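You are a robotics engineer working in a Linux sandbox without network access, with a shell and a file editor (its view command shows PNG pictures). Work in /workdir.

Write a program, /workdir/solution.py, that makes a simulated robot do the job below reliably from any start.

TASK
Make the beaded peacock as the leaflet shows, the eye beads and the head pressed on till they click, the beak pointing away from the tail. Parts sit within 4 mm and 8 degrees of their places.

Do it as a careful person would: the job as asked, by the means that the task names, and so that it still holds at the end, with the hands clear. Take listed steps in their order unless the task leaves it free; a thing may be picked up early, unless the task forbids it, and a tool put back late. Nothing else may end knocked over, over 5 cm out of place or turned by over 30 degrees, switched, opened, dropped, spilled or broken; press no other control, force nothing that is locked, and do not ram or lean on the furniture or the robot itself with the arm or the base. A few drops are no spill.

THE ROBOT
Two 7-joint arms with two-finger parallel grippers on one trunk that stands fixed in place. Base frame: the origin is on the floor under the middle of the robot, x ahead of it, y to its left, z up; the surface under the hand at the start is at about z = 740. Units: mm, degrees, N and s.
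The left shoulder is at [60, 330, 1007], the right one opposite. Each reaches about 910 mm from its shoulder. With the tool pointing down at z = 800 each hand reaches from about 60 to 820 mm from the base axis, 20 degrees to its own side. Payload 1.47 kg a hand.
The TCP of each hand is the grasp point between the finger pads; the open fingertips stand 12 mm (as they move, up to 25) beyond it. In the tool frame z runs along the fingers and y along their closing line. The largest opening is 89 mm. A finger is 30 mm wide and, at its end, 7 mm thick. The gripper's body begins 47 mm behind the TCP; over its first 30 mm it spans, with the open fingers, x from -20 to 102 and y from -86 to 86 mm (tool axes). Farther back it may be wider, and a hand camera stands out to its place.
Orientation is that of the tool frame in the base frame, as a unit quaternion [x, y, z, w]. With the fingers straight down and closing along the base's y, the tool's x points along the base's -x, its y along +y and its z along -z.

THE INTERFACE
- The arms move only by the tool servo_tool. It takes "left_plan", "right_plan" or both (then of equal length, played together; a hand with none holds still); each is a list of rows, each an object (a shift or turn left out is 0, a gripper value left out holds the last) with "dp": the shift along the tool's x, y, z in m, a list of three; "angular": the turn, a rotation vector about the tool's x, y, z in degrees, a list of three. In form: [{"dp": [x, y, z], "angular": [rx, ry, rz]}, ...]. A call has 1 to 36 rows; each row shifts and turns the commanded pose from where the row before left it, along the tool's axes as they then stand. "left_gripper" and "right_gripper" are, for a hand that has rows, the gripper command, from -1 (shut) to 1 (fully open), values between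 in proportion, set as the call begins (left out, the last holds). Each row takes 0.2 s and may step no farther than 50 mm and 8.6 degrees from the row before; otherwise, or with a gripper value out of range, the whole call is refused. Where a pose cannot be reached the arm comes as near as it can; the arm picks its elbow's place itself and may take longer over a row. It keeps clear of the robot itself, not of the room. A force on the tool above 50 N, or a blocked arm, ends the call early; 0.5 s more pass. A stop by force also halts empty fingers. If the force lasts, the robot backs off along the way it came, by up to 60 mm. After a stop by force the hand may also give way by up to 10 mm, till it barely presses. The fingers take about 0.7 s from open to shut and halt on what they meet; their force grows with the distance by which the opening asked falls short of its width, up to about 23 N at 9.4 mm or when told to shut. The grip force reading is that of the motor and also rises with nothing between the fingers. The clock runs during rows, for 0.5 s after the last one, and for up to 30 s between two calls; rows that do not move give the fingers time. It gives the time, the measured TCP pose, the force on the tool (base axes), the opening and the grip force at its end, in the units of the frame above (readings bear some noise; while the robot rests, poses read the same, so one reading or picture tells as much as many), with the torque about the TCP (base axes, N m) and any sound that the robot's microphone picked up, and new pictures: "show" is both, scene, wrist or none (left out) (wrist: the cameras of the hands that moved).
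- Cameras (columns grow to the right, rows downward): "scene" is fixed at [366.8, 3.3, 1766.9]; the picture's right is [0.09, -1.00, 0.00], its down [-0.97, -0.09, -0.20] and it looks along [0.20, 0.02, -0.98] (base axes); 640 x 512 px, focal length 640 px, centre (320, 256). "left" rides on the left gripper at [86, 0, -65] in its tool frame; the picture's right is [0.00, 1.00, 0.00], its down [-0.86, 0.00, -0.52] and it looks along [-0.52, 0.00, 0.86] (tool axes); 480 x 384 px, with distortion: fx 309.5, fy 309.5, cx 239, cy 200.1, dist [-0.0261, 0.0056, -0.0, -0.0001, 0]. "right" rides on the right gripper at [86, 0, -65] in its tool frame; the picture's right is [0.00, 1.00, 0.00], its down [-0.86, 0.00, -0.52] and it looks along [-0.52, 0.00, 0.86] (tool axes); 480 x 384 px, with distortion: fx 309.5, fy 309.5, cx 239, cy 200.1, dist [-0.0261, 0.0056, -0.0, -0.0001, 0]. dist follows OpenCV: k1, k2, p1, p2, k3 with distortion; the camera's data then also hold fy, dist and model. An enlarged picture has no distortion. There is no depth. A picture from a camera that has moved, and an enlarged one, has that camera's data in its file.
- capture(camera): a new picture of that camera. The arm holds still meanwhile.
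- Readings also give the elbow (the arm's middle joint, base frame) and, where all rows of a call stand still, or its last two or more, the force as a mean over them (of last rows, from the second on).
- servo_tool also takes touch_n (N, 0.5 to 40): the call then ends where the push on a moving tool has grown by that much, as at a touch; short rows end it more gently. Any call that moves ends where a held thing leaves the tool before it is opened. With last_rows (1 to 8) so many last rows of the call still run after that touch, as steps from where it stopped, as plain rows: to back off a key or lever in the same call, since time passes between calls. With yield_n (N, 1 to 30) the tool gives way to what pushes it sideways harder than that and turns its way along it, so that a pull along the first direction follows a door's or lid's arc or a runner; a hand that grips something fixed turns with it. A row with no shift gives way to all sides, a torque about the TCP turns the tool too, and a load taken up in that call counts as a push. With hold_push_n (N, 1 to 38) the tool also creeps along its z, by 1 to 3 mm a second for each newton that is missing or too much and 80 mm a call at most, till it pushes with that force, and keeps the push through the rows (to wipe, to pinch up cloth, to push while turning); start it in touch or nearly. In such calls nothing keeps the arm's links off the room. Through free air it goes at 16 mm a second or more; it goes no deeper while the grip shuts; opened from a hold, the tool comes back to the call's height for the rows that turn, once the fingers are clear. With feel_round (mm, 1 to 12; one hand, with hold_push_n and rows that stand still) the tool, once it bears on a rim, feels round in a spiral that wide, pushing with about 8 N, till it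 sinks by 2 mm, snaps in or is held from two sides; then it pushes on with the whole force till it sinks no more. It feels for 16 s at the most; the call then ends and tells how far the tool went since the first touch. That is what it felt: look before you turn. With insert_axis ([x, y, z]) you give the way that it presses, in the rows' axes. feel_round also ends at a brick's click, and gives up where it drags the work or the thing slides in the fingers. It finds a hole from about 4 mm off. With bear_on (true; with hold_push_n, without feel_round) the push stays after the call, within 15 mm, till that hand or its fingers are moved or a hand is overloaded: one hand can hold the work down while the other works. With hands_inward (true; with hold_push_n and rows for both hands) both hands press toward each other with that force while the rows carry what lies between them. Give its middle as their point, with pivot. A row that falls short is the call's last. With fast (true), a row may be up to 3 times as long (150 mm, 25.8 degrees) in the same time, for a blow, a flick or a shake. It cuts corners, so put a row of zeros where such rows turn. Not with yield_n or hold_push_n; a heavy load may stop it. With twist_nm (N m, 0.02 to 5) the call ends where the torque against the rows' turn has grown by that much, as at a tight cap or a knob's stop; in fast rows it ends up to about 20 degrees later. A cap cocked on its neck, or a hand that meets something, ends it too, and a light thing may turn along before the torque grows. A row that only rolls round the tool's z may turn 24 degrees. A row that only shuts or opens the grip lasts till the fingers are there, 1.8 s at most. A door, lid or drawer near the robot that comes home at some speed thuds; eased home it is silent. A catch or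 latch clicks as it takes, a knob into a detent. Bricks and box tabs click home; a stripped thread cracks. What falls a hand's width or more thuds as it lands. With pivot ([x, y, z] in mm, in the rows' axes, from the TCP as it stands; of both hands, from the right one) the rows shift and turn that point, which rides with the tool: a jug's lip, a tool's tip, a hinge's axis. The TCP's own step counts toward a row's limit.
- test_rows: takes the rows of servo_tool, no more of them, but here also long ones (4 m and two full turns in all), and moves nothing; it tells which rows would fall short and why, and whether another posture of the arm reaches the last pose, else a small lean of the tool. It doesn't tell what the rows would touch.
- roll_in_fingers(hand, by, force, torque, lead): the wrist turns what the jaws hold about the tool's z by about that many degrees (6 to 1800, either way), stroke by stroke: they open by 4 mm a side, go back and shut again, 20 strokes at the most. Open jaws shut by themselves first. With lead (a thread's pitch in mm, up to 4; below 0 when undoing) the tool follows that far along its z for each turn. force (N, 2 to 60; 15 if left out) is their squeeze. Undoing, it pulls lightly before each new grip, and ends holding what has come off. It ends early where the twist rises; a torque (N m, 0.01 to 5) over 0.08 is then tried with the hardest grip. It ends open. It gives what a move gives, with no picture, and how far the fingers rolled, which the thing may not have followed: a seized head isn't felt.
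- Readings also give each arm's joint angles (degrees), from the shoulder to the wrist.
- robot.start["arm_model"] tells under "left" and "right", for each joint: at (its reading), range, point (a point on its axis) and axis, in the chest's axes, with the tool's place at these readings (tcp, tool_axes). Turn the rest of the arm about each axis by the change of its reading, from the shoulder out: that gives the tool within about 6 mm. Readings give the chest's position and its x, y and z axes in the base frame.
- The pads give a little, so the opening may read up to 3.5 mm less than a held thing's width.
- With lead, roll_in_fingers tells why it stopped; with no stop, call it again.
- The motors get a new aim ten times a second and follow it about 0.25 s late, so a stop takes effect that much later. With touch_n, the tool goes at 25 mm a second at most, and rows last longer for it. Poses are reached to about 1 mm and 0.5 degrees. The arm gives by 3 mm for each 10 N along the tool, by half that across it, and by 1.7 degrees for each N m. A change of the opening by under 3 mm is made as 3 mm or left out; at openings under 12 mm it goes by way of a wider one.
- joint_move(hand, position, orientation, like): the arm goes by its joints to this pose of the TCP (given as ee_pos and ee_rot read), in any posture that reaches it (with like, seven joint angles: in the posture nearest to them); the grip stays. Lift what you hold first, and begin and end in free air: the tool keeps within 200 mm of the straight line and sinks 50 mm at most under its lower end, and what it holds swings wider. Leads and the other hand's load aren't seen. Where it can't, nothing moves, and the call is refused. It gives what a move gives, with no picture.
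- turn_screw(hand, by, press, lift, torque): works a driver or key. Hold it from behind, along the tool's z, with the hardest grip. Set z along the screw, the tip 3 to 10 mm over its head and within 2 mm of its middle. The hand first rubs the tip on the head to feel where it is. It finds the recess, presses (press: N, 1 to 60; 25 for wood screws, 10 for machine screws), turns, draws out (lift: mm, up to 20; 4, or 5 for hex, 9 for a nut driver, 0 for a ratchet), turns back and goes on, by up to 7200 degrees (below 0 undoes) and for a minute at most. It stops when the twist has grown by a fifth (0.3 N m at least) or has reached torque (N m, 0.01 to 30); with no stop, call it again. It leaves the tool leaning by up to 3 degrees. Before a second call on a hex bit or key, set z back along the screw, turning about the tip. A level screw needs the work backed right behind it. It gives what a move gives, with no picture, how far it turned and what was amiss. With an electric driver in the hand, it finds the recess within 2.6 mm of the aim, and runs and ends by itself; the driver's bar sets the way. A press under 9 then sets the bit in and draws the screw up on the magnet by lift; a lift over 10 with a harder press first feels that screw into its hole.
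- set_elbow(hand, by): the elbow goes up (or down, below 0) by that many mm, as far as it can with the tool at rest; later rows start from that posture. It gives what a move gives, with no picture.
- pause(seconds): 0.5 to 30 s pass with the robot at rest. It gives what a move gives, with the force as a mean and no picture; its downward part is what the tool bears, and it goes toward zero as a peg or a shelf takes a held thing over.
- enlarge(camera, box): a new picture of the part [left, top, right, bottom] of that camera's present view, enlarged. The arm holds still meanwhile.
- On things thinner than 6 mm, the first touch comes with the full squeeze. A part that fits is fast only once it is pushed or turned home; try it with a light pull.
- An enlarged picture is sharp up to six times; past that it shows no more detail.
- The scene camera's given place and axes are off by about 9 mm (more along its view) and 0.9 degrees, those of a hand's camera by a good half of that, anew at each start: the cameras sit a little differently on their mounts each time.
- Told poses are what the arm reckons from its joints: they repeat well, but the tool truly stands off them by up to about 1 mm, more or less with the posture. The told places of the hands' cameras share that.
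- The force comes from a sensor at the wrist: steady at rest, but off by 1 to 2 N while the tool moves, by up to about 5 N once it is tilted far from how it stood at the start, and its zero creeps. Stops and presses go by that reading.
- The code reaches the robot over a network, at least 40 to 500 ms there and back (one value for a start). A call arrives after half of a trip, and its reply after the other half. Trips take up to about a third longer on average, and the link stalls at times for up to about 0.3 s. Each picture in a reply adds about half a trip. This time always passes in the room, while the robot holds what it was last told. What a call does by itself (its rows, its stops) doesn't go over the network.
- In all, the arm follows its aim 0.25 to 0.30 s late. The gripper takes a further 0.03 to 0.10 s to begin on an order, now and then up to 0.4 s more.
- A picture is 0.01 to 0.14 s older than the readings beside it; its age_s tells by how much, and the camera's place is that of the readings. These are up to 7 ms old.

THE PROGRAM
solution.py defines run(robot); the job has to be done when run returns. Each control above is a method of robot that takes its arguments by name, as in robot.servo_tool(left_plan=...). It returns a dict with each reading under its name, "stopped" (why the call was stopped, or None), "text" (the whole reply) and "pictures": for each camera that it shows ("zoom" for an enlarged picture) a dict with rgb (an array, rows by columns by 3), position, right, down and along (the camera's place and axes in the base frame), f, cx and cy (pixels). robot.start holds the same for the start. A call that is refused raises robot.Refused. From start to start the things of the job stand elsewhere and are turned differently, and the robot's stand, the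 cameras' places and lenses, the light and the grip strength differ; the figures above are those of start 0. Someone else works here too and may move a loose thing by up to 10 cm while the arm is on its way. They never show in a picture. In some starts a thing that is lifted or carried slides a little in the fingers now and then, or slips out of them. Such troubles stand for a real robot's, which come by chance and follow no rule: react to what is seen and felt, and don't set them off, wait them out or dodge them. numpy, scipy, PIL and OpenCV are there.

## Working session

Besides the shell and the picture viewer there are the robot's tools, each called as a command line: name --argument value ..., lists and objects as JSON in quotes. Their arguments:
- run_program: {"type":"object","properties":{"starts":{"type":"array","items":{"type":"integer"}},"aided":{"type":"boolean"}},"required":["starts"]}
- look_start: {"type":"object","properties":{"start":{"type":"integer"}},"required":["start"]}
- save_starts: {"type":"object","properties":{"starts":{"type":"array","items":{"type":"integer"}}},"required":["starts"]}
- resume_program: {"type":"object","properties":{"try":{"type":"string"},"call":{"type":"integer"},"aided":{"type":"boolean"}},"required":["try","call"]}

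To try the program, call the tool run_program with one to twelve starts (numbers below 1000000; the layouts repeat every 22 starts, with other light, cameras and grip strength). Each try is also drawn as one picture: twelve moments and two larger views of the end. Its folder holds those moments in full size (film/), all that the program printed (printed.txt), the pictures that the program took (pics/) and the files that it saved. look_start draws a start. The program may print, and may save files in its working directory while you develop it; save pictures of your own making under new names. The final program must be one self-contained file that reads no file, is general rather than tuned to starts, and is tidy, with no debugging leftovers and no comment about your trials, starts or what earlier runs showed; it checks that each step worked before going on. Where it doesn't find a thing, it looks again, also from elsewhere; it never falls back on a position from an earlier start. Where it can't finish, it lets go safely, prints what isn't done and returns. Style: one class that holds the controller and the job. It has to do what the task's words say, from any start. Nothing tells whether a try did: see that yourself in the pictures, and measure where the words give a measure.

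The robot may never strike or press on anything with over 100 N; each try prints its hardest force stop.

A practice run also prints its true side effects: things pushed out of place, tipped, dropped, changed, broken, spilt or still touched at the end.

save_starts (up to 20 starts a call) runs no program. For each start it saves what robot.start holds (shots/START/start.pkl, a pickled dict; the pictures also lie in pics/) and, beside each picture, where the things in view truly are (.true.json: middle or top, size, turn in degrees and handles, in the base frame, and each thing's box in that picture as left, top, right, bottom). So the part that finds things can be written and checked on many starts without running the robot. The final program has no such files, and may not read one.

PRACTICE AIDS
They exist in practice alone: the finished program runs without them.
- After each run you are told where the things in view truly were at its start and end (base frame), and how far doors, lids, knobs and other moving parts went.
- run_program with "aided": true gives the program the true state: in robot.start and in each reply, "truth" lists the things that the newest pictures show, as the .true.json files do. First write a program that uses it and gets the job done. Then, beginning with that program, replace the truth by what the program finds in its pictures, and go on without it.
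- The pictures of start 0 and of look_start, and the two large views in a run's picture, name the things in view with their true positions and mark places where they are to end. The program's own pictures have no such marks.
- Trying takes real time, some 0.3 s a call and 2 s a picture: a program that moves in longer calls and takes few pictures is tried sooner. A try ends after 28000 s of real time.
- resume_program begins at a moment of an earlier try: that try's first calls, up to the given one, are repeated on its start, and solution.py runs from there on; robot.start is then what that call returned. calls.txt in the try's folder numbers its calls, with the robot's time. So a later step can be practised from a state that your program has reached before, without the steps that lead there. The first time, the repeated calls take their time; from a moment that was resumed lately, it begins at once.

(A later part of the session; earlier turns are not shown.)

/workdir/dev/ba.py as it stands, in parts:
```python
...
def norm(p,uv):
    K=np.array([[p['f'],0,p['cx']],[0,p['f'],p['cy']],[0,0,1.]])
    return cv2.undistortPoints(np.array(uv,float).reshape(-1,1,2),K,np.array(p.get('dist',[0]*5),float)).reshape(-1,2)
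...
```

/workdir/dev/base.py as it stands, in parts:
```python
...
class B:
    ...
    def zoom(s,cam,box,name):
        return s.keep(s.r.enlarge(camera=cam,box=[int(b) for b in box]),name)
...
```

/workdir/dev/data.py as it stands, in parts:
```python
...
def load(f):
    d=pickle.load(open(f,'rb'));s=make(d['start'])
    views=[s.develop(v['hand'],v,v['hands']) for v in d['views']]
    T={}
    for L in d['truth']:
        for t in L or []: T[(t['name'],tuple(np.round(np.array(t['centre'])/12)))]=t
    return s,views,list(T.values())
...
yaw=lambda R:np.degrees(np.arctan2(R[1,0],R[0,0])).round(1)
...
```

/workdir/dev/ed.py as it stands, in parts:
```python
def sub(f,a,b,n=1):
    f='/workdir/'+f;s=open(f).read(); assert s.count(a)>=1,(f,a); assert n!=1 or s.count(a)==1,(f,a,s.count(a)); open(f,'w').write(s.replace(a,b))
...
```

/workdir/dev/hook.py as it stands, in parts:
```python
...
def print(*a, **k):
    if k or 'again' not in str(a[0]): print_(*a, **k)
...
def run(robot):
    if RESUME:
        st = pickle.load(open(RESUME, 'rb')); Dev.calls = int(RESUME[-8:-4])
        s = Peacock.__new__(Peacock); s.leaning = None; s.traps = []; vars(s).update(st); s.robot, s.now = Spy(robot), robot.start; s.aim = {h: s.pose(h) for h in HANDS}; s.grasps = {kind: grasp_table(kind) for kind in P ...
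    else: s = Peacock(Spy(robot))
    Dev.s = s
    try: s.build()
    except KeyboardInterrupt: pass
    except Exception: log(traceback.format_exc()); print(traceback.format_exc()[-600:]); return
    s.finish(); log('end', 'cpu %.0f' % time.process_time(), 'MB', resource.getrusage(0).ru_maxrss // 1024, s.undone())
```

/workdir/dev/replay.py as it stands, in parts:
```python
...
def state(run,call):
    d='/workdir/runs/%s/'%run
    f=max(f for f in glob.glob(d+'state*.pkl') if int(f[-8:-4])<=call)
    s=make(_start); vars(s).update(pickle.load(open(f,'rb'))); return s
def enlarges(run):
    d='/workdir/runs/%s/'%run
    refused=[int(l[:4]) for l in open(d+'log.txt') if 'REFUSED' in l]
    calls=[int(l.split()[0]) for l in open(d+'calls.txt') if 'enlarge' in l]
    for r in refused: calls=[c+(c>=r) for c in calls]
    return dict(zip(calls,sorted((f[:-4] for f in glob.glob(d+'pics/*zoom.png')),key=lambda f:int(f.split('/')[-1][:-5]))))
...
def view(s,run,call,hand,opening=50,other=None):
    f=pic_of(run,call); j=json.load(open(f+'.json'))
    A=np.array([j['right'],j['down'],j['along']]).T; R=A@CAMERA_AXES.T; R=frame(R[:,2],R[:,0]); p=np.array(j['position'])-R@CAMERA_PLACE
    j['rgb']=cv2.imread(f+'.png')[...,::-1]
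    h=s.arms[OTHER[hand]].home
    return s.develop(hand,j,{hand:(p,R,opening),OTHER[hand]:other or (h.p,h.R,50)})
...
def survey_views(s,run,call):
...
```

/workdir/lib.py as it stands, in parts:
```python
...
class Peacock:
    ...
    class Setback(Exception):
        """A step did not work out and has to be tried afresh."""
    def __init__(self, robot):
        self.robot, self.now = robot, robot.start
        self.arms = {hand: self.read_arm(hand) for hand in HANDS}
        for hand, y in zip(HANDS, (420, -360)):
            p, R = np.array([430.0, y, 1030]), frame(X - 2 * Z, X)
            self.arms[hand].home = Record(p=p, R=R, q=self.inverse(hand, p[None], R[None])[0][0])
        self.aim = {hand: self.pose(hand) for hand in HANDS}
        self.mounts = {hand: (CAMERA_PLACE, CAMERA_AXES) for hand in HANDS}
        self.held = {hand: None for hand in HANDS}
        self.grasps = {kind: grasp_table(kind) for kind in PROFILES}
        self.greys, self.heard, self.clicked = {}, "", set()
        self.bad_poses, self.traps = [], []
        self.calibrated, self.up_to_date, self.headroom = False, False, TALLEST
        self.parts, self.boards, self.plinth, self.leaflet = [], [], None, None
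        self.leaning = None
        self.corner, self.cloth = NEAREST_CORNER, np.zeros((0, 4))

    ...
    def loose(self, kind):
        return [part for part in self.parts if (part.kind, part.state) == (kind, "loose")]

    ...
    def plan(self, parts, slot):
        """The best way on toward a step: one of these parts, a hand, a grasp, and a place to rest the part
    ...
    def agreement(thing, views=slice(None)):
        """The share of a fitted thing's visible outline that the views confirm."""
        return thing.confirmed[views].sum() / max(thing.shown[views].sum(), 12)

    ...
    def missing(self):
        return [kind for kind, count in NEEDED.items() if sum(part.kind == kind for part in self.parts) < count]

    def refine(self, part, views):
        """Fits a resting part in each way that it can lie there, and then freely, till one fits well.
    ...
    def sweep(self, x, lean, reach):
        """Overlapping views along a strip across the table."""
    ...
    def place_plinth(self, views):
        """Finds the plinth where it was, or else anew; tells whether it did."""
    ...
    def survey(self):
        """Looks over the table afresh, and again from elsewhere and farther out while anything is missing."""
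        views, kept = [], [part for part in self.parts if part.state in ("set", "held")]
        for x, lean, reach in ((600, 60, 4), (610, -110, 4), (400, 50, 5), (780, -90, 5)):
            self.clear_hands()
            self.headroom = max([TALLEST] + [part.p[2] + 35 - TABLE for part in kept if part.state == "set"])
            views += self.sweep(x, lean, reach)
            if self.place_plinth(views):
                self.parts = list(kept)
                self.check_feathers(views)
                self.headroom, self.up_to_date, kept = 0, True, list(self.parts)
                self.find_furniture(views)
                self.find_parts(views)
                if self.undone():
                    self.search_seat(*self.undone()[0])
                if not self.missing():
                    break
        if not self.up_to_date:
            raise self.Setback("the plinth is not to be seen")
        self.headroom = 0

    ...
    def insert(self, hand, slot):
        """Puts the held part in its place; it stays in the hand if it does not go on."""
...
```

```bash
cd /workdir && for k in 100 101 102 104 105 106 108 109 110 111; do echo "## $k $(grep -E 'leans' runs/030_start$k/log.txt | sed -E 's/.*leans (\[[^]]*\]) in-plane (\[[^]]*\]).*/\1\2/' | python3 -c "
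import sys,re
L=[eval(l.replace('][','],[')) for l in sys.stdin]
print(' '.join('(%.1f %.1f)'%(b[2],a[2]) for a,b in L),' last in-plane',L[-1][1])")"; done; awk '/plinth \[/{print $1, $0}' runs/030_start109/log.txt | sed -E 's/sight grip.*plinth/plinth/; s/doubt.*//' | cut -c1-60 | tail -12 | tr '\n' ';'; grep leans runs/030_start109/log.txt | sed 's/.*agree//' | cut -c1-100
```

```text
## 100 (-0.8 1.1) (-2.7 3.2) (-2.6 -1.1) (-2.7 -1.1) (-2.9 -1.5)  last in-plane [-3.3, -2.7, -2.9, 3.1, 3.0]
## 101 (2.2 -0.2) (2.1 -0.1) (2.6 -2.3) (2.4 0.5)  last in-plane [-3.7, -2.7, 2.4, 2.5, 3.1]
## 102 (0.2 -0.4) (0.3 -0.4) (-0.7 -0.5)  last in-plane [-3.4, -3.2, -0.7, 2.8, 3.6]
## 104 (-0.4 1.4) (-0.8 1.5) (-0.7 1.5) (-0.7 1.5) (-0.7 1.5) (-0.4 1.4)  last in-plane [-2.9, -2.2, -0.4, 2.8, 3.1]
## 105 (-0.7 2.2) (-0.4 2.1) (-0.7 2.2)  last in-plane [-3.9, -3.3, -0.7, 1.8, 2.9]
## 106 (-2.7 0.1) (-2.6 0.0) (-2.7 0.1) (-2.3 -0.1)  last in-plane [-3.2, -2.2, -2.3, 3.2, 3.0]
## 108 (-1.6 -1.1) (-1.6 -1.1) (-2.8 -1.9) (-2.8 0.6)  last in-plane [-3.5, -3.4, -2.8, 3.4, 2.9]
## 109 (-2.2 -0.5) (-2.4 -0.5) (-3.0 -1.4) (-3.2 -1.4)  last in-plane [-3.5, -3.3, -3.2, 2.4, 2.8]
## 110 (-2.0 0.5) (-2.0 0.2) (-2.2 0.2) (-2.3 -1.3) (-2.3 -1.5)  last in-plane [-3.2, -2.9, -2.3, 2.4, 3.3]
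## 111 (3.0 -0.6) (3.0 -0.7) (3.2 -0.5) (3.1 -0.9)  last in-plane [-3.1, -2.8, 3.1, 3.1, 3.2]
253  253   475 plinth [0.4, -0.3, -0.1] ;285  285   532 plinth [-1.0, 0.3, 0.0] ;318  318   587 plinth [0.7, -0.1, -0.3] ;354  354   646 plinth [0.1, -0.5, 0.0] ;389  389   706 plinth [-0.2, 0.4, -0.0] ;420  420   763 plinth [0.5, 0.2, -0.0] ;457  457   818 plinth [-1.1, 0.3, 0.0] ;503  503   887 plinth [0.5, -0.8, 0.0] ;557  557   975 plinth [-0.5, 0.8, -0.1] ;613  613  1063 plinth [2.9, 4.1, -0.1] ;707  707  1212 plinth [0.4, 0.7, 0.3] ;764  764  1319 plinth [-0.2, -0.4, 0.2] ; [0.79, 0.69, 0.54, 0.54, 0.49, 0.65] [639.6, 146.2, 739.9] -25.2 4 o051
 [0.8, 0.73, 0.56, 0.5, 0.53, 0.67] [639.5, 146.0, 739.7] -25.2 4 o055
 [0.76, 0.71, 0.56, 0.51, 0.51, 0.67] [639.4, 146.1, 740.0] -25.2 4 o064
 [0.76, 0.73, 0.57, 0.53, 0.49, 0.68] [640.1, 146.3, 739.8] -25.2 4 o067
```

```bash
cd /workdir && awk '$1>=557 && $1<=613' runs/030_start109/log.txt | cut -c1-700 | grep -v "^.\{11\}sight"
```

```text
 561   981 thread True opening 26.9 [-0.3 -0.7 17.5] F[-0.1 0.2 -0.0] | [0.0 -0.3 2.2] F[0.6 0.5 3.1] | [0.3 -0.2 2.2] F[0.4 0.5 4.5]
 568   986 HEARD snap
 573   992 push_home True opening 26.9 [0.2 -0.1 2.0] F[0.9 0.3 6.8] | [1.0 0.1 1.6] F[0.8 0.2 7.7] | [0.8 0.1 1.4] F[1.1 0.2 9.1] | [0.5 -0.4 1.1] F[0.5 0.4 10.9] | [0.9 -0.4 1.0] F[0.4 0.3 12.5] | [-0.1 -0.2 0.7] F[0.2 0.1 14.4] | [0.6 0.6 0.1] F[0.9 0.3 15.8]* | [-0.0 0.2 0.3] F[0.3 0.5 10.0] | [0.7 0.1 0.4] F[0.1 0.8 6.5] | [0.1 0.2 0.6] F[0.4 1.5 3.0] | [0.4 0.1 0.7] F[0.8 1.2 2.5] | [0.3 0.1 0.8] F[0.6 1.5 0.4]
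 578   997 confirm [-1.0, 2.7, 1.3] tilt 1.6  [38, 98] [73, 129] o045
 578   997 == plan eye 2 right cost 13.5 [805.6, -73.9, 753.5] up -0.02 slant 90 h 0 w 40.7 gc 3.7 ('rest', [440.0, 0.0, 753.6], 'up 0.0') cpu 5
 585  1013 check eye moved [-0.5, -0.1, 0.3] agree 0.88 of 140 o046
 588  1019 ENDWISE
 588  1019 took opening 40.8 of 40.7 grip 25.5
 592  1025 STOPPED servo_tool stopped in row 6 (right hand): the force on the tool changed by as much as was asked; the commanded pose now lies on the row's line, as far along as the tool got
 595  1030 check eye moved [-0.5, -0.3, -0.3] agree 0.84 of 140 o047
 595  1030 == plan eye 2 right cost 3.8 [439.8, -0.5, 753.3] up -0.00 slant 90 h -3 w 27.2 gc 0.4 None cpu 2
 599  1037 check eye moved [0.2, 0.1, 0.0] agree 0.75 of 111 o048
 602  1044 took opening 26.9 of 27.2 grip 25.6
 613  1063 search_fingers 0.66 against 0.53 [0.6, 0.1, 0.4] TAKEN
```

```bash
cd /workdir && python3 - <<'E'
import sys; sys.path.insert(0,'dev')
from ed import *
sub('src/g_job.py','''        """Looks over the table afresh, and again from elsewhere and farther out while anything is missing."""
        views, kept = [], [part for part in self.parts if part.state in ("set", "held")]
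''','''        """Looks over the table afresh, and again from elsewhere and farther out while anything is missing.
        After a survey that missed something, all the views shift a little."""
        views, kept = [], [part for part in self.parts if part.state in ("set", "held")]
        aside = 30 * np.sin(2.4 * self.vain_surveys)
''')
sub('src/g_job.py','''            views += self.sweep(x, lean, reach)
''','''            views += self.sweep(x + aside, lean - aside, reach)
''')
sub('src/g_job.py','''        if not self.up_to_date:
            raise self.Setback("the plinth is not to be seen")
''','''        self.vain_surveys += bool(self.missing())
        if not self.up_to_date:
            raise self.Setback("the plinth is not to be seen")
''')
sub('src/b_init.py','''        self.bad_poses, self.traps = [], []
''','''        self.bad_poses, self.traps, self.vain_surveys = [], [], 0
''')
E
sed -i 's/s.traps = \[\]; vars(s)/s.traps = []; s.vain_surveys = 0; vars(s)/' dev/hook.py; awk 'length>120' src/*.py; OUT=lib.py ./build.sh
cat > /tmp/t.py <<'E'
import sys; sys.path[:0]=['/workdir','/workdir/dev']
from replay import *
run='030_start107'
s=state(run,100); s.traps=[]
views=[view(s,run,c,'left' if json.load(open(f+'.json'))['position'][1]>30 else 'right') for c,f in enlarges(run).items() if 118<c<=144 and json.load(open(f+'.json'))['f']<330]
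print(len(views), s.plinth.p, s.place_plinth(views), s.plinth.p, yaw(s.plinth.R), s.agreement(s.plinth))
s=state(run,100); q=min(s.loose('quill'),key=lambda p:abs(p.p[1]-281)); v=survey_views(s,run,100)+[view(s,run,108,'left',55)]
print(s.refine(q,v), s.agreement(q,-1), q.p, q.R[:,2]); print(s.plan([q],1).cost)
E
python3 /tmp/t.py && ./build.sh dev/hook.py && rm -rf src_031 && cp -r src src_031
```

```text
8 [520.6  23.5 740.8] True [507.1 -20.1 740.1] 145.4 0.7066356228172294
0.376 0.4375 [631.3 279.2 798.9] [0. 0. 1.]
1.0279663143653888
```

run_program --starts '[112,113,114,115,116,117,118,119,120,121,122,123]'

```text
start 112: the program ran to its end; ended at 1218 s after 797 calls; force stops 0; side effects: none; picture: runs/032_start112/film.png
truly, at the start (base frame, mm): peacock plinth middle [551.0, -46.0, 785.0], turned -142.0 degrees; quill middle [631.0, 315.0, 799.0], turned 90.0 degrees; large navy silk bead middle [583.0, 339.0, 766.0], turned -146.0 degrees; quill middle [632.0, 273.0, 799.0], turned 90.0 degrees; large teal silk bead middle [712.0, 272.0, 757.0], turned 101.0 degrees; quill middle [632.0, 231.0, 799.0], turned 90.0 degrees; large navy silk bead middle [591.0, 183.0, 766.0], turned -178.0 degrees; quill middle [632.0, 189.0, 799.0], turned 90.0 degrees; large teal silk bead middle [559.0, 123.0, 766.0], turned 131.0 degrees; quill middle [632.0, 147.0, 799.0], turned 90.0 degrees; large navy silk bead middle [462.0, 167.0, 757.0], turned 139.0 degrees; lapis body bead middle [503.0, -326.0, 770.0], turned -50.0 degrees; eye bead middle [696.0, -210.0, 753.0], turned 72.0 degrees; eye bead middle [470.0, -277.0, 753.0], turned -137.0 degrees; eye bead middle [623.0, -340.0, 762.0], turned -47.0 degrees; eye bead middle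 [577.0, -200.0, 769.0], turned 90.0 degrees
truly, at the end (base frame, mm): peacock plinth middle [551.0, -46.0, 785.0], turned -142.0 degrees; quill middle [605.0, -36.0, 826.0], turned 118.0 degrees; large navy silk bead middle [568.0, -64.0, 865.0], turned 51.0 degrees; quill middle [529.0, -95.0, 826.0], turned 17.0 degrees; large teal silk bead middle [540.0, -88.0, 858.0], turned 140.0 degrees; quill middle [588.0, -49.0, 841.0], turned 142.0 degrees; large navy silk bead middle [518.0, -104.0, 839.0], turned 47.0 degrees; quill middle [547.0, -83.0, 841.0], turned -38.0 degrees; large teal silk bead middle [595.0, -44.0, 858.0], turned 71.0 degrees; quill middle [568.0, -65.0, 846.0], turned 144.0 degrees; large navy silk bead middle [617.0, -28.0, 839.0], turned 8.0 degrees; lapis body bead middle [536.0, -27.0, 797.0], turned 26.0 degrees; eye bead middle [606.0, -35.0, 894.0], turned -141.0 degrees; eye bead middle [528.0, -97.0, 894.0], turned -66.0 degrees; eye bead middle [638.0, -11.0, 866.0], turned -177.0 degrees; eye bead middle [496.0, -121.0, 866.0], turned -87.0 degrees
The peacock is complete.

start 113: the program ran to its end; ended at 1479 s after 879 calls; force stops 0; side effects: none; picture: runs/032_start113/film.png
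truly, at the start (base frame, mm): peacock plinth middle [604.0, 23.0, 785.0], turned -21.0 degrees; quill middle [681.0, 365.0, 799.0], turned 90.0 degrees; large navy silk bead middle [555.0, 179.0, 766.0], turned -6.0 degrees; quill middle [681.0, 323.0, 799.0], turned 90.0 degrees; large teal silk bead middle [630.0, 217.0, 766.0], turned -1.0 degrees; quill middle [681.0, 281.0, 799.0], turned 90.0 degrees; large navy silk bead middle [513.0, 277.0, 757.0], turned -139.0 degrees; quill middle [682.0, 239.0, 799.0], turned 90.0 degrees; large teal silk bead middle [707.0, 161.0, 757.0], turned 34.0 degrees; quill middle [682.0, 197.0, 799.0], turned 90.0 degrees; large navy silk bead middle [754.0, 343.0, 757.0], turned -2.0 degrees; lapis body bead middle [536.0, -355.0, 761.0], turned 64.0 degrees; eye bead middle [619.0, -163.0, 762.0], turned -5.0 degrees; eye bead middle [651.0, -260.0, 762.0], turned 79.0 degrees; eye bead middle [732.0, -187.0, 754.0], turned 48.0 degrees; eye bead middle [491.0, -216.0, 753.0], turned -29.0 degrees
truly, at the end (base frame, mm): peacock plinth middle [604.0, 23.0, 785.0], turned -21.0 degrees; large navy silk bead middle [671.0, 25.0, 839.0], turned 40.0 degrees; quill middle [568.0, 65.0, 826.0], turned 137.0 degrees; large navy silk bead middle [555.0, 70.0, 839.0], turned -138.0 degrees; quill middle [638.0, 37.0, 841.0], turned 82.0 degrees; large teal silk bead middle [645.0, 34.0, 858.0], turned 87.0 degrees; quill middle [612.0, 47.0, 846.0], turned 83.0 degrees; large navy silk bead middle [612.0, 47.0, 865.0], turned -45.0 degrees; lapis body bead middle [594.0, 1.0, 797.0], turned 26.0 degrees; eye bead middle [529.0, 80.0, 866.0], turned -17.0 degrees; eye bead middle [611.0, 46.0, 904.0], turned -104.0 degrees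; eye bead middle [697.0, 15.0, 866.0], turned 174.0 degrees; eye bead middle [566.0, 65.0, 894.0], turned 89.0 degrees; eye bead middle [659.0, 28.0, 894.0], turned -166.0 degrees; peacock head middle [593.0, -3.0, 849.0], turned -22.0 degrees; polishing cloth middle [580.0, 600.0, 758.0], its own corners [[632.0, 676.0, 741.0], [581.0, 683.0, 748.0], [557.0, 506.0, 741.0], [662.0, 587.0, 753.0]], 29% lying open
The peacock is complete.

start 114: the program ran to its end; ended at 1433 s after 826 calls; force stops 0; side effects: none; picture: runs/032_start114/film.png
truly, at the start (base frame, mm): peacock plinth middle [593.0, -47.0, 785.0], turned -90.0 degrees; quill middle [682.0, 265.0, 799.0], turned 90.0 degrees; large navy silk bead middle [590.0, 264.0, 766.0], turned 90.0 degrees; quill middle [682.0, 223.0, 799.0], turned 90.0 degrees; large teal silk bead middle [533.0, 140.0, 757.0], turned -40.0 degrees; quill middle [682.0, 181.0, 799.0], turned 90.0 degrees; large navy silk bead middle [750.0, 254.0, 757.0], turned -38.0 degrees; quill middle [682.0, 139.0, 799.0], turned 90.0 degrees; large teal silk bead middle [711.0, 59.0, 757.0], turned -35.0 degrees; quill middle [682.0, 97.0, 799.0], turned 90.0 degrees; large navy silk bead middle [765.0, 127.0, 757.0], turned -65.0 degrees; lapis body bead middle [529.0, -376.0, 761.0], turned -147.0 degrees; eye bead middle [740.0, -261.0, 753.0], turned -128.0 degrees; eye bead middle [702.0, -358.0, 762.0], turned 9.0 degrees; eye bead middle [749.0, -353.0, 753.0], turned -84.0 degrees; eye bead middle [581.0, -299.0, 762.0], turned 59.0 degrees
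truly, at the end (base frame, mm): peacock plinth middle [593.0, -47.0, 785.0], turned -90.0 degrees; quill middle [618.0, 1.0, 826.0], turned 173.0 degrees; large navy silk bead middle [618.0, 15.0, 839.0], turned 168.0 degrees; quill middle [618.0, -95.0, 826.0], turned 34.0 degrees; large teal silk bead middle [618.0, -82.0, 858.0], turned -115.0 degrees; quill middle [619.0, -20.0, 841.0], turned -166.0 degrees; large navy silk bead middle [619.0, -46.0, 865.0], turned -99.0 degrees; quill middle [618.0, -74.0, 841.0], turned 13.0 degrees; large teal silk bead middle [619.0, -12.0, 858.0], turned 127.0 degrees; quill middle [619.0, -46.0, 846.0], turned 15.0 degrees; large navy silk bead middle [618.0, -109.0, 839.0], turned -165.0 degrees; lapis body bead middle [569.0, -47.0, 797.0], turned 27.0 degrees; eye bead middle [618.0, -97.0, 894.0], turned 153.0 degrees; eye bead middle [618.0, -44.0, 904.0], turned 157.0 degrees; eye bead middle [618.0, 3.0, 894.0], turned -76.0 degrees; eye bead middle [618.0, 43.0, 866.0], turned -69.0 degrees
The peacock is complete.

start 115: the program ran to its end; ended at 1166 s after 770 calls; force stops 0; side effects: none; picture: runs/032_start115/film.png
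truly, at the start (base frame, mm): peacock plinth middle [600.0, -5.0, 785.0], turned 11.0 degrees; quill middle [681.0, 365.0, 799.0], turned 90.0 degrees; large navy silk bead middle [558.0, 404.0, 757.0], turned -128.0 degrees; quill middle [681.0, 323.0, 799.0], turned 90.0 degrees; large teal silk bead middle [526.0, 264.0, 757.0], turned -2.0 degrees; quill middle [681.0, 281.0, 799.0], turned 90.0 degrees; large navy silk bead middle [630.0, 202.0, 766.0], turned 162.0 degrees; quill middle [682.0, 239.0, 799.0], turned 90.0 degrees; large teal silk bead middle [622.0, 374.0, 766.0], turned 105.0 degrees; quill middle [682.0, 197.0, 799.0], turned 90.0 degrees; large navy silk bead middle [549.0, 330.0, 766.0], turned -115.0 degrees; lapis body bead middle [545.0, -336.0, 759.0], turned -36.0 degrees; eye bead middle [648.0, -162.0, 762.0], turned -124.0 degrees; eye bead middle [680.0, -210.0, 769.0], turned 90.0 degrees; eye bead middle [753.0, -300.0, 753.0], turned -53.0 degrees; eye bead middle [738.0, -232.0, 753.0], turned 50.0 degrees
truly, at the end (base frame, mm): peacock plinth middle [600.0, -5.0, 785.0], turned 11.0 degrees; quill middle [642.0, 30.0, 826.0], turned 90.0 degrees; large navy silk bead middle [656.0, 33.0, 839.0], turned 143.0 degrees; quill middle [547.0, 12.0, 826.0], turned -87.0 degrees; large teal silk bead middle [560.0, 15.0, 858.0], turned 10.0 degrees; quill middle [568.0, 16.0, 841.0], turned -65.0 degrees; large navy silk bead middle [596.0, 21.0, 865.0], turned 177.0 degrees; quill middle [621.0, 26.0, 841.0], turned 114.0 degrees; large teal silk bead middle [629.0, 28.0, 858.0], turned 112.0 degrees; quill middle [596.0, 21.0, 846.0], turned -64.0 degrees; large navy silk bead middle [533.0, 10.0, 839.0], turned 62.0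 degrees; lapis body bead middle [604.0, -28.0, 797.0], turned 126.0 degrees; eye bead middle [683.0, 39.0, 866.0], turned -180.0 degrees; eye bead middle [506.0, 5.0, 866.0], turned 16.0 degrees; eye bead middle [644.0, 31.0, 894.0], turned -92.0 degrees; eye bead middle [598.0, 21.0, 904.0], turned -88.0 degrees
The peacock is complete.

start 116: the program ran to its end; ended at 1179 s after 798 calls; force stops 0; side effects: none; picture: runs/032_start116/film.png
truly, at the start (base frame, mm): peacock plinth middle [630.0, -71.0, 785.0], turned 3.0 degrees; quill middle [681.0, 315.0, 799.0], turned 90.0 degrees; large navy silk bead middle [524.0, 310.0, 749.0], turned -106.0 degrees; quill middle [682.0, 273.0, 799.0], turned 90.0 degrees; large teal silk bead middle [523.0, 254.0, 749.0], turned -98.0 degrees; quill middle [682.0, 231.0, 799.0], turned 90.0 degrees; large navy silk bead middle [521.0, 153.0, 757.0], turned -180.0 degrees; quill middle [682.0, 189.0, 799.0], turned 90.0 degrees; large teal silk bead middle [620.0, 136.0, 766.0], turned 45.0 degrees; quill middle [682.0, 147.0, 799.0], turned 90.0 degrees; large navy silk bead middle [555.0, 164.0, 766.0], turned 81.0 degrees; lapis body bead middle [590.0, -413.0, 761.0], turned 2.0 degrees; eye bead middle [761.0, -286.0, 753.0], turned -153.0 degrees; eye bead middle [580.0, -198.0, 762.0], turned 9.0 degrees; eye bead middle [759.0, -385.0, 753.0], turned 138.0 degrees; eye bead middle [558.0, -266.0, 762.0], turned 76.0 degrees
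truly, at the end (base frame, mm): peacock plinth middle [630.0, -71.0, 785.0], turned 3.0 degrees; quill middle [580.0, -47.0, 826.0], turned -63.0 degrees; large navy silk bead middle [627.0, -46.0, 865.0], turned 44.0 degrees; quill middle [676.0, -42.0, 826.0], turned 83.0 degrees; large teal silk bead middle [663.0, -42.0, 858.0], turned -98.0 degrees; quill middle [602.0, -46.0, 841.0], turned -73.0 degrees; large navy silk bead middle [566.0, -48.0, 839.0], turned -166.0 degrees; quill middle [655.0, -43.0, 841.0], turned 107.0 degrees; large teal silk bead middle [593.0, -47.0, 858.0], turned 72.0 degrees; quill middle [627.0, -46.0, 846.0], turned 109.0 degrees; large navy silk bead middle [690.0, -41.0, 839.0], turned 51.0 degrees; lapis body bead middle [631.0, -94.0, 797.0], turned -121.0 degrees; eye bead middle [538.0, -49.0, 866.0], turned -17.0 degrees; eye bead middle [678.0, -41.0, 894.0], turned -160.0 degrees; eye bead middle [578.0, -47.0, 894.0], turned -159.0 degrees; eye bead middle [718.0, -39.0, 866.0], turned -164.0 degrees
The peacock is complete.

start 117: the program ran to its end; ended at 1410 s after 779 calls; force stops 0; side effects: none; picture: runs/032_start117/film.png
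truly, at the start (base frame, mm): peacock plinth middle [611.0, -7.0, 785.0], turned 170.0 degrees; quill middle [631.0, 365.0, 799.0], turned 90.0 degrees; large navy silk bead middle [609.0, 401.0, 757.0], turned 81.0 degrees; quill middle [631.0, 323.0, 799.0], turned 90.0 degrees; large teal silk bead middle [709.0, 221.0, 757.0], turned -42.0 degrees; quill middle [631.0, 281.0, 799.0], turned 90.0 degrees; large navy silk bead middle [472.0, 351.0, 749.0], turned 113.0 degrees; quill middle [632.0, 239.0, 799.0], turned 90.0 degrees; large teal silk bead middle [578.0, 201.0, 766.0], turned 154.0 degrees; quill middle [632.0, 197.0, 799.0], turned 90.0 degrees; large navy silk bead middle [465.0, 258.0, 757.0], turned 115.0 degrees; lapis body bead middle [463.0, -351.0, 761.0], turned -67.0 degrees; eye bead middle [684.0, -298.0, 753.0], turned -49.0 degrees; eye bead middle [653.0, -202.0, 762.0], turned -74.0 degrees; eye bead middle [719.0, -244.0, 753.0], turned -17.0 degrees; eye bead middle [430.0, -189.0, 753.0], turned -28.0 degrees
truly, at the end (base frame, mm): peacock plinth middle [611.0, -7.0, 785.0], turned 170.0 degrees; quill middle [559.0, -24.0, 826.0], turned -90.0 degrees; large navy silk bead middle [545.0, -21.0, 839.0], turned -2.0 degrees; quill middle [654.0, -41.0, 826.0], turned 69.0 degrees; large teal silk bead middle [572.0, -27.0, 858.0], turned -82.0 degrees; quill middle [632.0, -38.0, 841.0], turned 66.0 degrees; large navy silk bead middle [605.0, -32.0, 865.0], turned -21.0 degrees; quill middle [580.0, -28.0, 841.0], turned 38.0 degrees; large teal silk bead middle [640.0, -40.0, 858.0], turned 150.0 degrees; quill middle [605.0, -32.0, 846.0], turned 95.0 degrees; large navy silk bead middle [668.0, -44.0, 839.0], turned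 64.0 degrees; lapis body bead middle [615.0, 16.0, 797.0], turned 50.0 degrees; eye bead middle [604.0, -31.0, 904.0], turned -62.0 degrees; eye bead middle [557.0, -24.0, 894.0], turned -21.0 degrees; eye bead middle [695.0, -49.0, 866.0], turned 159.0 degrees; eye bead middle [655.0, -42.0, 894.0], turned -128.0 degrees
The peacock is complete.

start 118: the program ran to its end; ended at 1259 s after 825 calls; force stops 0; side effects: none; picture: runs/032_start118/film.png
truly, at the start (base frame, mm): peacock plinth middle [690.0, 1.0, 785.0], turned 169.0 degrees; quill middle [731.0, 315.0, 799.0], turned 90.0 degrees; large navy silk bead middle [653.0, 312.0, 766.0], turned 144.0 degrees; quill middle [732.0, 273.0, 799.0], turned 90.0 degrees; large teal silk bead middle [571.0, 190.0, 757.0], turned 32.0 degrees; quill middle [732.0, 231.0, 799.0], turned 90.0 degrees; large navy silk bead middle [582.0, 247.0, 757.0], turned 31.0 degrees; quill middle [732.0, 189.0, 799.0], turned 90.0 degrees; large teal silk bead middle [689.0, 150.0, 766.0], turned -65.0 degrees; quill middle [732.0, 147.0, 799.0], turned 90.0 degrees; large navy silk bead middle [778.0, 249.0, 757.0], turned 150.0 degrees; lapis body bead middle [560.0, -406.0, 761.0], turned 3.0 degrees; eye bead middle [796.0, -186.0, 753.0], turned 7.0 degrees; eye bead middle [656.0, -310.0, 762.0], turned -160.0 degrees; eye bead middle [797.0, -348.0, 753.0], turned -105.0 degrees; eye bead middle [744.0, -235.0, 762.0], turned 86.0 degrees
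truly, at the end (base frame, mm): peacock plinth middle [690.0, 1.0, 785.0], turned 169.0 degrees; quill middle [732.0, -33.0, 826.0], turned 69.0 degrees; large navy silk bead middle [624.0, -12.0, 839.0], turned 172.0 degrees; quill middle [637.0, -15.0, 826.0], turned -33.0 degrees; large teal silk bead middle [719.0, -32.0, 858.0], turned 29.0 degrees; quill middle [711.0, -30.0, 841.0], turned 93.0 degrees; large navy silk bead middle [746.0, -36.0, 839.0], turned 75.0 degrees; quill middle [659.0, -19.0, 841.0], turned -115.0 degrees; large teal silk bead middle [651.0, -17.0, 858.0], turned -66.0 degrees; quill middle [686.0, -25.0, 846.0], turned 94.0 degrees; large navy silk bead middle [686.0, -26.0, 865.0], turned 127.0 degrees; lapis body bead middle [694.0, 25.0, 797.0], turned -115.0 degrees; eye bead middle [687.0, -26.0, 904.0], turned 55.0 degrees; eye bead middle [773.0, -40.0, 866.0], turned 137.0 degrees; eye bead middle [636.0, -13.0, 894.0], turned -87.0 degrees; eye bead middle [734.0, -34.0, 894.0], turned -158.0 degrees
The peacock is complete.

start 119: the program ran to its end; ended at 1194 s after 802 calls; force stops 0; side effects: none; picture: runs/032_start119/film.png
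truly, at the start (base frame, mm): peacock plinth middle [657.0, -17.0, 785.0], turned 170.0 degrees; quill middle [681.0, 315.0, 799.0], turned 90.0 degrees; large navy silk bead middle [594.0, 362.0, 749.0], turned -9.0 degrees; quill middle [682.0, 273.0, 799.0], turned 90.0 degrees; large teal silk bead middle [624.0, 290.0, 766.0], turned 165.0 degrees; quill middle [682.0, 231.0, 799.0], turned 90.0 degrees; large navy silk bead middle [524.0, 194.0, 757.0], turned -167.0 degrees; quill middle [682.0, 189.0, 799.0], turned 90.0 degrees; large teal silk bead middle [508.0, 93.0, 757.0], turned -66.0 degrees; quill middle [682.0, 147.0, 799.0], turned 90.0 degrees; large navy silk bead middle [725.0, 166.0, 757.0], turned 137.0 degrees; lapis body bead middle [566.0, -405.0, 761.0], turned -27.0 degrees; eye bead middle [624.0, -334.0, 762.0], turned -22.0 degrees; eye bead middle [759.0, -325.0, 753.0], turned 34.0 degrees; eye bead middle [764.0, -264.0, 753.0], turned -97.0 degrees; eye bead middle [543.0, -294.0, 762.0], turned 45.0 degrees
truly, at the end (base frame, mm): peacock plinth middle [657.0, -17.0, 785.0], turned 170.0 degrees; quill middle [700.0, -52.0, 826.0], turned 149.0 degrees; large navy silk bead middle [655.0, -42.0, 865.0], turned 90.0 degrees; quill middle [606.0, -34.0, 826.0], turned -90.0 degrees; large teal silk bead middle [619.0, -36.0, 858.0], turned 140.0 degrees; quill middle [679.0, -47.0, 841.0], turned 94.0 degrees; large navy silk bead middle [714.0, -54.0, 839.0], turned 122.0 degrees; quill middle [627.0, -38.0, 841.0], turned 37.0 degrees; large teal silk bead middle [687.0, -49.0, 858.0], turned 86.0 degrees; quill middle [654.0, -42.0, 846.0], turned 95.0 degrees; large navy silk bead middle [592.0, -32.0, 839.0], turned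 -67.0 degrees; lapis body bead middle [661.0, 6.0, 797.0], turned 177.0 degrees; eye bead middle [565.0, -27.0, 866.0], turned -90.0 degrees; eye bead middle [604.0, -33.0, 894.0], turned -72.0 degrees; eye bead middle [702.0, -51.0, 894.0], turned 162.0 degrees; eye bead middle [742.0, -59.0, 866.0], turned -160.0 degrees
The peacock is complete.

start 120: the program ran to its end; ended at 1222 s after 793 calls; force stops 0; side effects: none; picture: runs/032_start120/film.png
truly, at the start (base frame, mm): peacock plinth middle [537.0, -74.0, 785.0], turned -116.0 degrees; quill middle [619.0, 268.0, 799.0], turned 90.0 degrees; large navy silk bead middle [557.0, 60.0, 757.0], turned -79.0 degrees; quill middle [619.0, 226.0, 799.0], turned 90.0 degrees; large teal silk bead middle [579.0, 181.0, 766.0], turned 76.0 degrees; quill middle [619.0, 184.0, 799.0], turned 90.0 degrees; large navy silk bead middle [500.0, 172.0, 766.0], turned 178.0 degrees; quill middle [619.0, 142.0, 799.0], turned 90.0 degrees; large teal silk bead middle [510.0, 316.0, 749.0], turned 149.0 degrees; quill middle [619.0, 100.0, 799.0], turned 90.0 degrees; large navy silk bead middle [676.0, 208.0, 749.0], turned -101.0 degrees; lapis body bead middle [384.0, -412.0, 761.0], turned 138.0 degrees; eye bead middle [619.0, -316.0, 762.0], turned 52.0 degrees; eye bead middle [600.0, -395.0, 762.0], turned -76.0 degrees; eye bead middle [684.0, -399.0, 753.0], turned 4.0 degrees; eye bead middle [439.0, -293.0, 753.0], turned 51.0 degrees
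truly, at the end (base frame, mm): peacock plinth middle [537.0, -74.0, 785.0], turned -116.0 degrees; quill middle [581.0, -42.0, 826.0], turned -36.0 degrees; large navy silk bead middle [532.0, -141.0, 839.0], turned -65.0 degrees; quill middle [539.0, -129.0, 826.0], turned 8.0 degrees; large teal silk bead middle [575.0, -54.0, 858.0], turned 157.0 degrees; quill middle [571.0, -61.0, 841.0], turned 168.0 degrees; large navy silk bead middle [587.0, -29.0, 839.0], turned -115.0 degrees; quill middle [548.0, -109.0, 841.0], turned -13.0 degrees; large teal silk bead middle [544.0, -117.0, 858.0], turned -14.0 degrees; quill middle [559.0, -86.0, 846.0], turned 4.0 degrees; large navy silk bead middle [559.0, -85.0, 865.0], turned -16.0 degrees; lapis body bead middle [515.0, -64.0, 797.0], turned -107.0 degrees; eye bead middle [581.0, -40.0, 894.0], turned -142.0 degrees; eye bead middle [520.0, -166.0, 866.0], turned 88.0 degrees; eye bead middle [559.0, -86.0, 904.0], turned 176.0 degrees; eye bead middle [537.0, -130.0, 894.0], turned -73.0 degrees
The peacock is complete.

start 121: the program ran to its end; ended at 1591 s after 822 calls; force stops 0; side effects: none; picture: runs/032_start121/film.png
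truly, at the start (base frame, mm): peacock plinth middle [573.0, 50.0, 785.0], turned 119.0 degrees; quill middle [631.0, 365.0, 799.0], turned 90.0 degrees; large navy silk bead middle [555.0, 401.0, 757.0], turned -2.0 degrees; quill middle [631.0, 323.0, 799.0], turned 90.0 degrees; large teal silk bead middle [696.0, 263.0, 757.0], turned -41.0 degrees; quill middle [631.0, 281.0, 799.0], turned 90.0 degrees; large navy silk bead middle [581.0, 274.0, 766.0], turned -167.0 degrees; quill middle [632.0, 239.0, 799.0], turned 90.0 degrees; large teal silk bead middle [598.0, 401.0, 757.0], turned -156.0 degrees; quill middle [632.0, 197.0, 799.0], turned 90.0 degrees; large navy silk bead middle [463.0, 254.0, 757.0], turned 104.0 degrees; lapis body bead middle [423.0, -331.0, 761.0], turned 50.0 degrees; eye bead middle [621.0, -200.0, 762.0], turned -108.0 degrees; eye bead middle [595.0, -272.0, 762.0], turned -101.0 degrees; eye bead middle [693.0, -142.0, 753.0], turned 166.0 degrees; eye bead middle [479.0, -221.0, 753.0], turned 85.0 degrees
truly, at the end (base frame, mm): peacock plinth middle [573.0, 50.0, 785.0], turned 119.0 degrees; quill middle [527.0, 79.0, 826.0], turned -161.0 degrees; large navy silk bead middle [520.0, 91.0, 839.0], turned -152.0 degrees; quill middle [575.0, -5.0, 826.0], turned 39.0 degrees; large teal silk bead middle [533.0, 68.0, 858.0], turned -107.0 degrees; quill middle [564.0, 14.0, 841.0], turned 29.0 degrees; large navy silk bead middle [552.0, 36.0, 865.0], turned 156.0 degrees; quill middle [537.0, 60.0, 841.0], turned -35.0 degrees; large teal silk bead middle [568.0, 7.0, 858.0], turned -133.0 degrees; quill middle [552.0, 37.0, 846.0], turned 45.0 degrees; large navy silk bead middle [582.0, -17.0, 839.0], turned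 -168.0 degrees; lapis body bead middle [594.0, 62.0, 797.0], turned 19.0 degrees; eye bead middle [506.0, 115.0, 866.0], turned -36.0 degrees; eye bead middle [595.0, -41.0, 866.0], turned 123.0 degrees; eye bead middle [526.0, 81.0, 894.0], turned -109.0 degrees; eye bead middle [553.0, 35.0, 904.0], turned -148.0 degrees
The peacock is complete.

start 122: the program ran to its end; ended at 1435 s after 860 calls; force stops 0; side effects: none; picture: runs/032_start122/film.png
truly, at the start (base frame, mm): peacock plinth middle [699.0, -31.0, 785.0], turned -9.0 degrees; quill middle [731.0, 315.0, 799.0], turned 90.0 degrees; large navy silk bead middle [681.0, 353.0, 757.0], turned -125.0 degrees; quill middle [732.0, 273.0, 799.0], turned 90.0 degrees; large teal silk bead middle [623.0, 223.0, 766.0], turned -46.0 degrees; quill middle [732.0, 231.0, 799.0], turned 90.0 degrees; large navy silk bead middle [688.0, 223.0, 766.0], turned 65.0 degrees; quill middle [732.0, 189.0, 799.0], turned 90.0 degrees; large teal silk bead middle [683.0, 149.0, 766.0], turned 36.0 degrees; quill middle [732.0, 147.0, 799.0], turned 90.0 degrees; large navy silk bead middle [571.0, 191.0, 757.0], turned -15.0 degrees; lapis body bead middle [570.0, -343.0, 761.0], turned -110.0 degrees; eye bead middle [683.0, -246.0, 762.0], turned -167.0 degrees; eye bead middle [751.0, -259.0, 762.0], turned 122.0 degrees; eye bead middle [815.0, -285.0, 753.0], turned -32.0 degrees; eye bead middle [659.0, -323.0, 762.0], turned 126.0 degrees
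truly, at the end (base frame, mm): peacock plinth middle [699.0, -31.0, 785.0], turned -9.0 degrees; quill middle [656.0, 2.0, 826.0], turned -30.0 degrees; large navy silk bead middle [642.0, 4.0, 839.0], turned 140.0 degrees; quill middle [751.0, -13.0, 826.0], turned 70.0 degrees; large teal silk bead middle [669.0, 0.0, 858.0], turned 95.0 degrees; quill middle [677.0, -1.0, 841.0], turned -65.0 degrees; large navy silk bead middle [704.0, -7.0, 865.0], turned 53.0 degrees; quill middle [730.0, -10.0, 841.0], turned 94.0 degrees; large teal silk bead middle [738.0, -11.0, 858.0], turned 43.0 degrees; quill middle [704.0, -6.0, 846.0], turned 96.0 degrees; large navy silk bead middle [765.0, -16.0, 839.0], turned -65.0 degrees; lapis body bead middle [696.0, -54.0, 797.0], turned 177.0 degrees; eye bead middle [614.0, 8.0, 866.0], turned -79.0 degrees; eye bead middle [654.0, 3.0, 894.0], turned -52.0 degrees; eye bead middle [705.0, -8.0, 904.0], turned 171.0 degrees; eye bead middle [792.0, -21.0, 866.0], turned 140.0 degrees
The peacock is complete.

start 123: the program ran to its end; ended at 1202 s after 772 calls; force stops 0; side effects: none; picture: runs/032_start123/film.png
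truly, at the start (base frame, mm): peacock plinth middle [580.0, 35.0, 785.0], turned 47.0 degrees; quill middle [631.0, 365.0, 799.0], turned 90.0 degrees; large navy silk bead middle [510.0, 383.0, 766.0], turned 55.0 degrees; quill middle [631.0, 323.0, 799.0], turned 90.0 degrees; large teal silk bead middle [677.0, 241.0, 757.0], turned 44.0 degrees; quill middle [631.0, 281.0, 799.0], turned 90.0 degrees; large navy silk bead middle [469.0, 236.0, 757.0], turned -54.0 degrees; quill middle [632.0, 239.0, 799.0], turned 90.0 degrees; large teal silk bead middle [540.0, 196.0, 766.0], turned 90.0 degrees; quill middle [632.0, 197.0, 799.0], turned 90.0 degrees; large navy silk bead middle [464.0, 347.0, 757.0], turned 151.0 degrees; lapis body bead middle [549.0, -298.0, 770.0], turned -5.0 degrees; eye bead middle [443.0, -122.0, 753.0], turned -29.0 degrees; eye bead middle [611.0, -149.0, 762.0], turned -62.0 degrees; eye bead middle [694.0, -165.0, 753.0], turned -37.0 degrees; eye bead middle [693.0, -236.0, 753.0], turned -89.0 degrees
truly, at the end (base frame, mm): peacock plinth middle [580.0, 35.0, 785.0], turned 47.0 degrees; quill middle [594.0, 89.0, 826.0], turned 114.0 degrees; large navy silk bead middle [562.0, 53.0, 865.0], turned 73.0 degrees; quill middle [528.0, 18.0, 826.0], turned -32.0 degrees; large teal silk bead middle [585.0, 78.0, 858.0], turned -88.0 degrees; quill middle [544.0, 33.0, 841.0], turned -48.0 degrees; large navy silk bead middle [603.0, 99.0, 839.0], turned 177.0 degrees; quill middle [579.0, 73.0, 841.0], turned 151.0 degrees; large teal silk bead middle [538.0, 27.0, 858.0], turned -38.0 degrees; quill middle [562.0, 53.0, 846.0], turned 153.0 degrees; large navy silk bead middle [519.0, 8.0, 839.0], turned 17.0 degrees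; lapis body bead middle [597.0, 19.0, 797.0], turned 40.0 degrees; eye bead middle [500.0, -13.0, 866.0], turned -88.0 degrees; eye bead middle [528.0, 15.0, 894.0], turned 90.0 degrees; eye bead middle [622.0, 119.0, 866.0], turned -146.0 degrees; eye bead middle [595.0, 90.0, 894.0], turned -76.0 degrees
The peacock is complete.
```

```bash
cd /workdir; for k in $(seq 112 123); do echo "## $k $(grep -E 'SETBACK|blocked|thud|comb plan|shoulder' runs/032_start$k/log.txt | cut -c12-60 | sed 's/SETBACK //' | tr '\n' ';') roll $(grep -o 'tilt [0-9.]* roll [0-9]*' runs/032_start$k/log.txt | tail -1) snaps $(grep -c 'HEARD snap' runs/032_start$k/log.txt) $(tail -1 runs/032_start$k/log.txt | cut -c12-)"; done; python3 - <<'E'
import glob,re,numpy as np,collections
W=collections.defaultdict(list);Q=[]
for f in glob.glob('/workdir/runs/032*/log.txt'):
    for l in open(f):
        m=re.search(r' lift (\w+) (.*)',l)
        if m: W[m[1]]+=[float(x) for x in m[2].split()]
        m=re.search(r'check quill moved (\[.*?\])',l)
        if m: Q.append(np.linalg.norm(eval(m[1])))
for k,v in W.items(): print(k,len(v),np.round([np.mean(v),np.std(v),np.max(v)],2))
print(np.percentile(Q,[50,90,100]))
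E
```

```text
## 112 navy 4 the navy is no longer there; roll tilt 0.4 roll 1 snaps 6 end cpu 148 MB 251 []
## 113 eye 2 the eye is no longer there;comb plan head [731.2, -282.5, 749.1] ('right', ';head None the head had to be moved toward; roll tilt 0.1 roll 0 snaps 6 end cpu 157 MB 251 []
## 114 teal 1 the fingers did not close on the t;teal 3 the hand did not get there; roll tilt 0.7 roll 1 snaps 6 end cpu 145 MB 254 []
## 115 head None the head needs another grasp; roll tilt 0.4 roll 1 snaps 6 end cpu 138 MB 232 []
## 116 head None the head needs another grasp; roll tilt 0.9 roll 1 snaps 6 end cpu 152 MB 234 []
## 117 comb plan head [562.8, -209.0, 757.9] ('right', ';head None the head had to be moved toward;head None the part cannot be placed in th;head None the head was set down as it cam; roll tilt 0.1 roll 1 snaps 6 end cpu 149 MB 240 []
## 118 eye 3 the eye needs another grasp; roll tilt 0.5 roll 0 snaps 6 end cpu 149 MB 273 []
## 119 navy 4 the navy needs another grasp;eye 2 the fingers did not close on the ey; roll tilt 0.2 roll 1 snaps 6 end cpu 138 MB 252 []
## 120 head None the head needs another grasp;head None the hand did not get there;head None the part cannot be placed in th; roll tilt 0.6 roll 0 snaps 6 end cpu 149 MB 232 []
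## 121 body None the hand did not get there;body None the hand did not get there;body None the hand did not get there;body None the hand did not get there; roll tilt 0.4 roll 0 snaps 6 end cpu 154 MB 232 []
## 122 quill 3 the quill does not sit right;quill 3 the quill is no longer there;navy 0 the navy is no longer there;eye 2 the eye needs another grasp;head None the head needs another grasp; roll tilt 0.6 roll 2 snaps 6 end cpu 172 MB 265 []
## 123  roll tilt 0.4 roll 1 snaps 6 end cpu 133 MB 231 []
quill 120 [0.28 0.24 0.8 ]
navy 72 [0.23 0.28 1.1 ]
teal 48 [0.13 0.25 0.6 ]
eye 124 [0.48 0.23 1.  ]
body 26 [1.04 0.25 1.9 ]
head 48 [0.39 0.25 0.9 ]
[1.07703296 1.84661853 3.64691651]
```

```bash
cd /workdir && python3 - <<'E'
import glob,cv2,numpy as np
T=[]
for k in range(112,124):
    f=sorted(glob.glob('runs/032_start%d/o*_inspect.jpg'%k))[-1]; n=int(f.split('/')[-1][1:4])
    p=sorted(glob.glob('runs/032_start%d/pics/*zoom.png'%k),key=lambda f:int(f.split('/')[-1][:-9]))[-1]
    im=cv2.resize(cv2.imread(p),(330,264),interpolation=cv2.INTER_AREA); cv2.putText(im,str(k),(4,18),0,0.6,(0,255,255),2); T.append(im)
cv2.imwrite('v/a.jpg',np.vstack([np.hstack(T[i:i+4]) for i in (0,4,8)]))
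E
```

```text
(no output)
```

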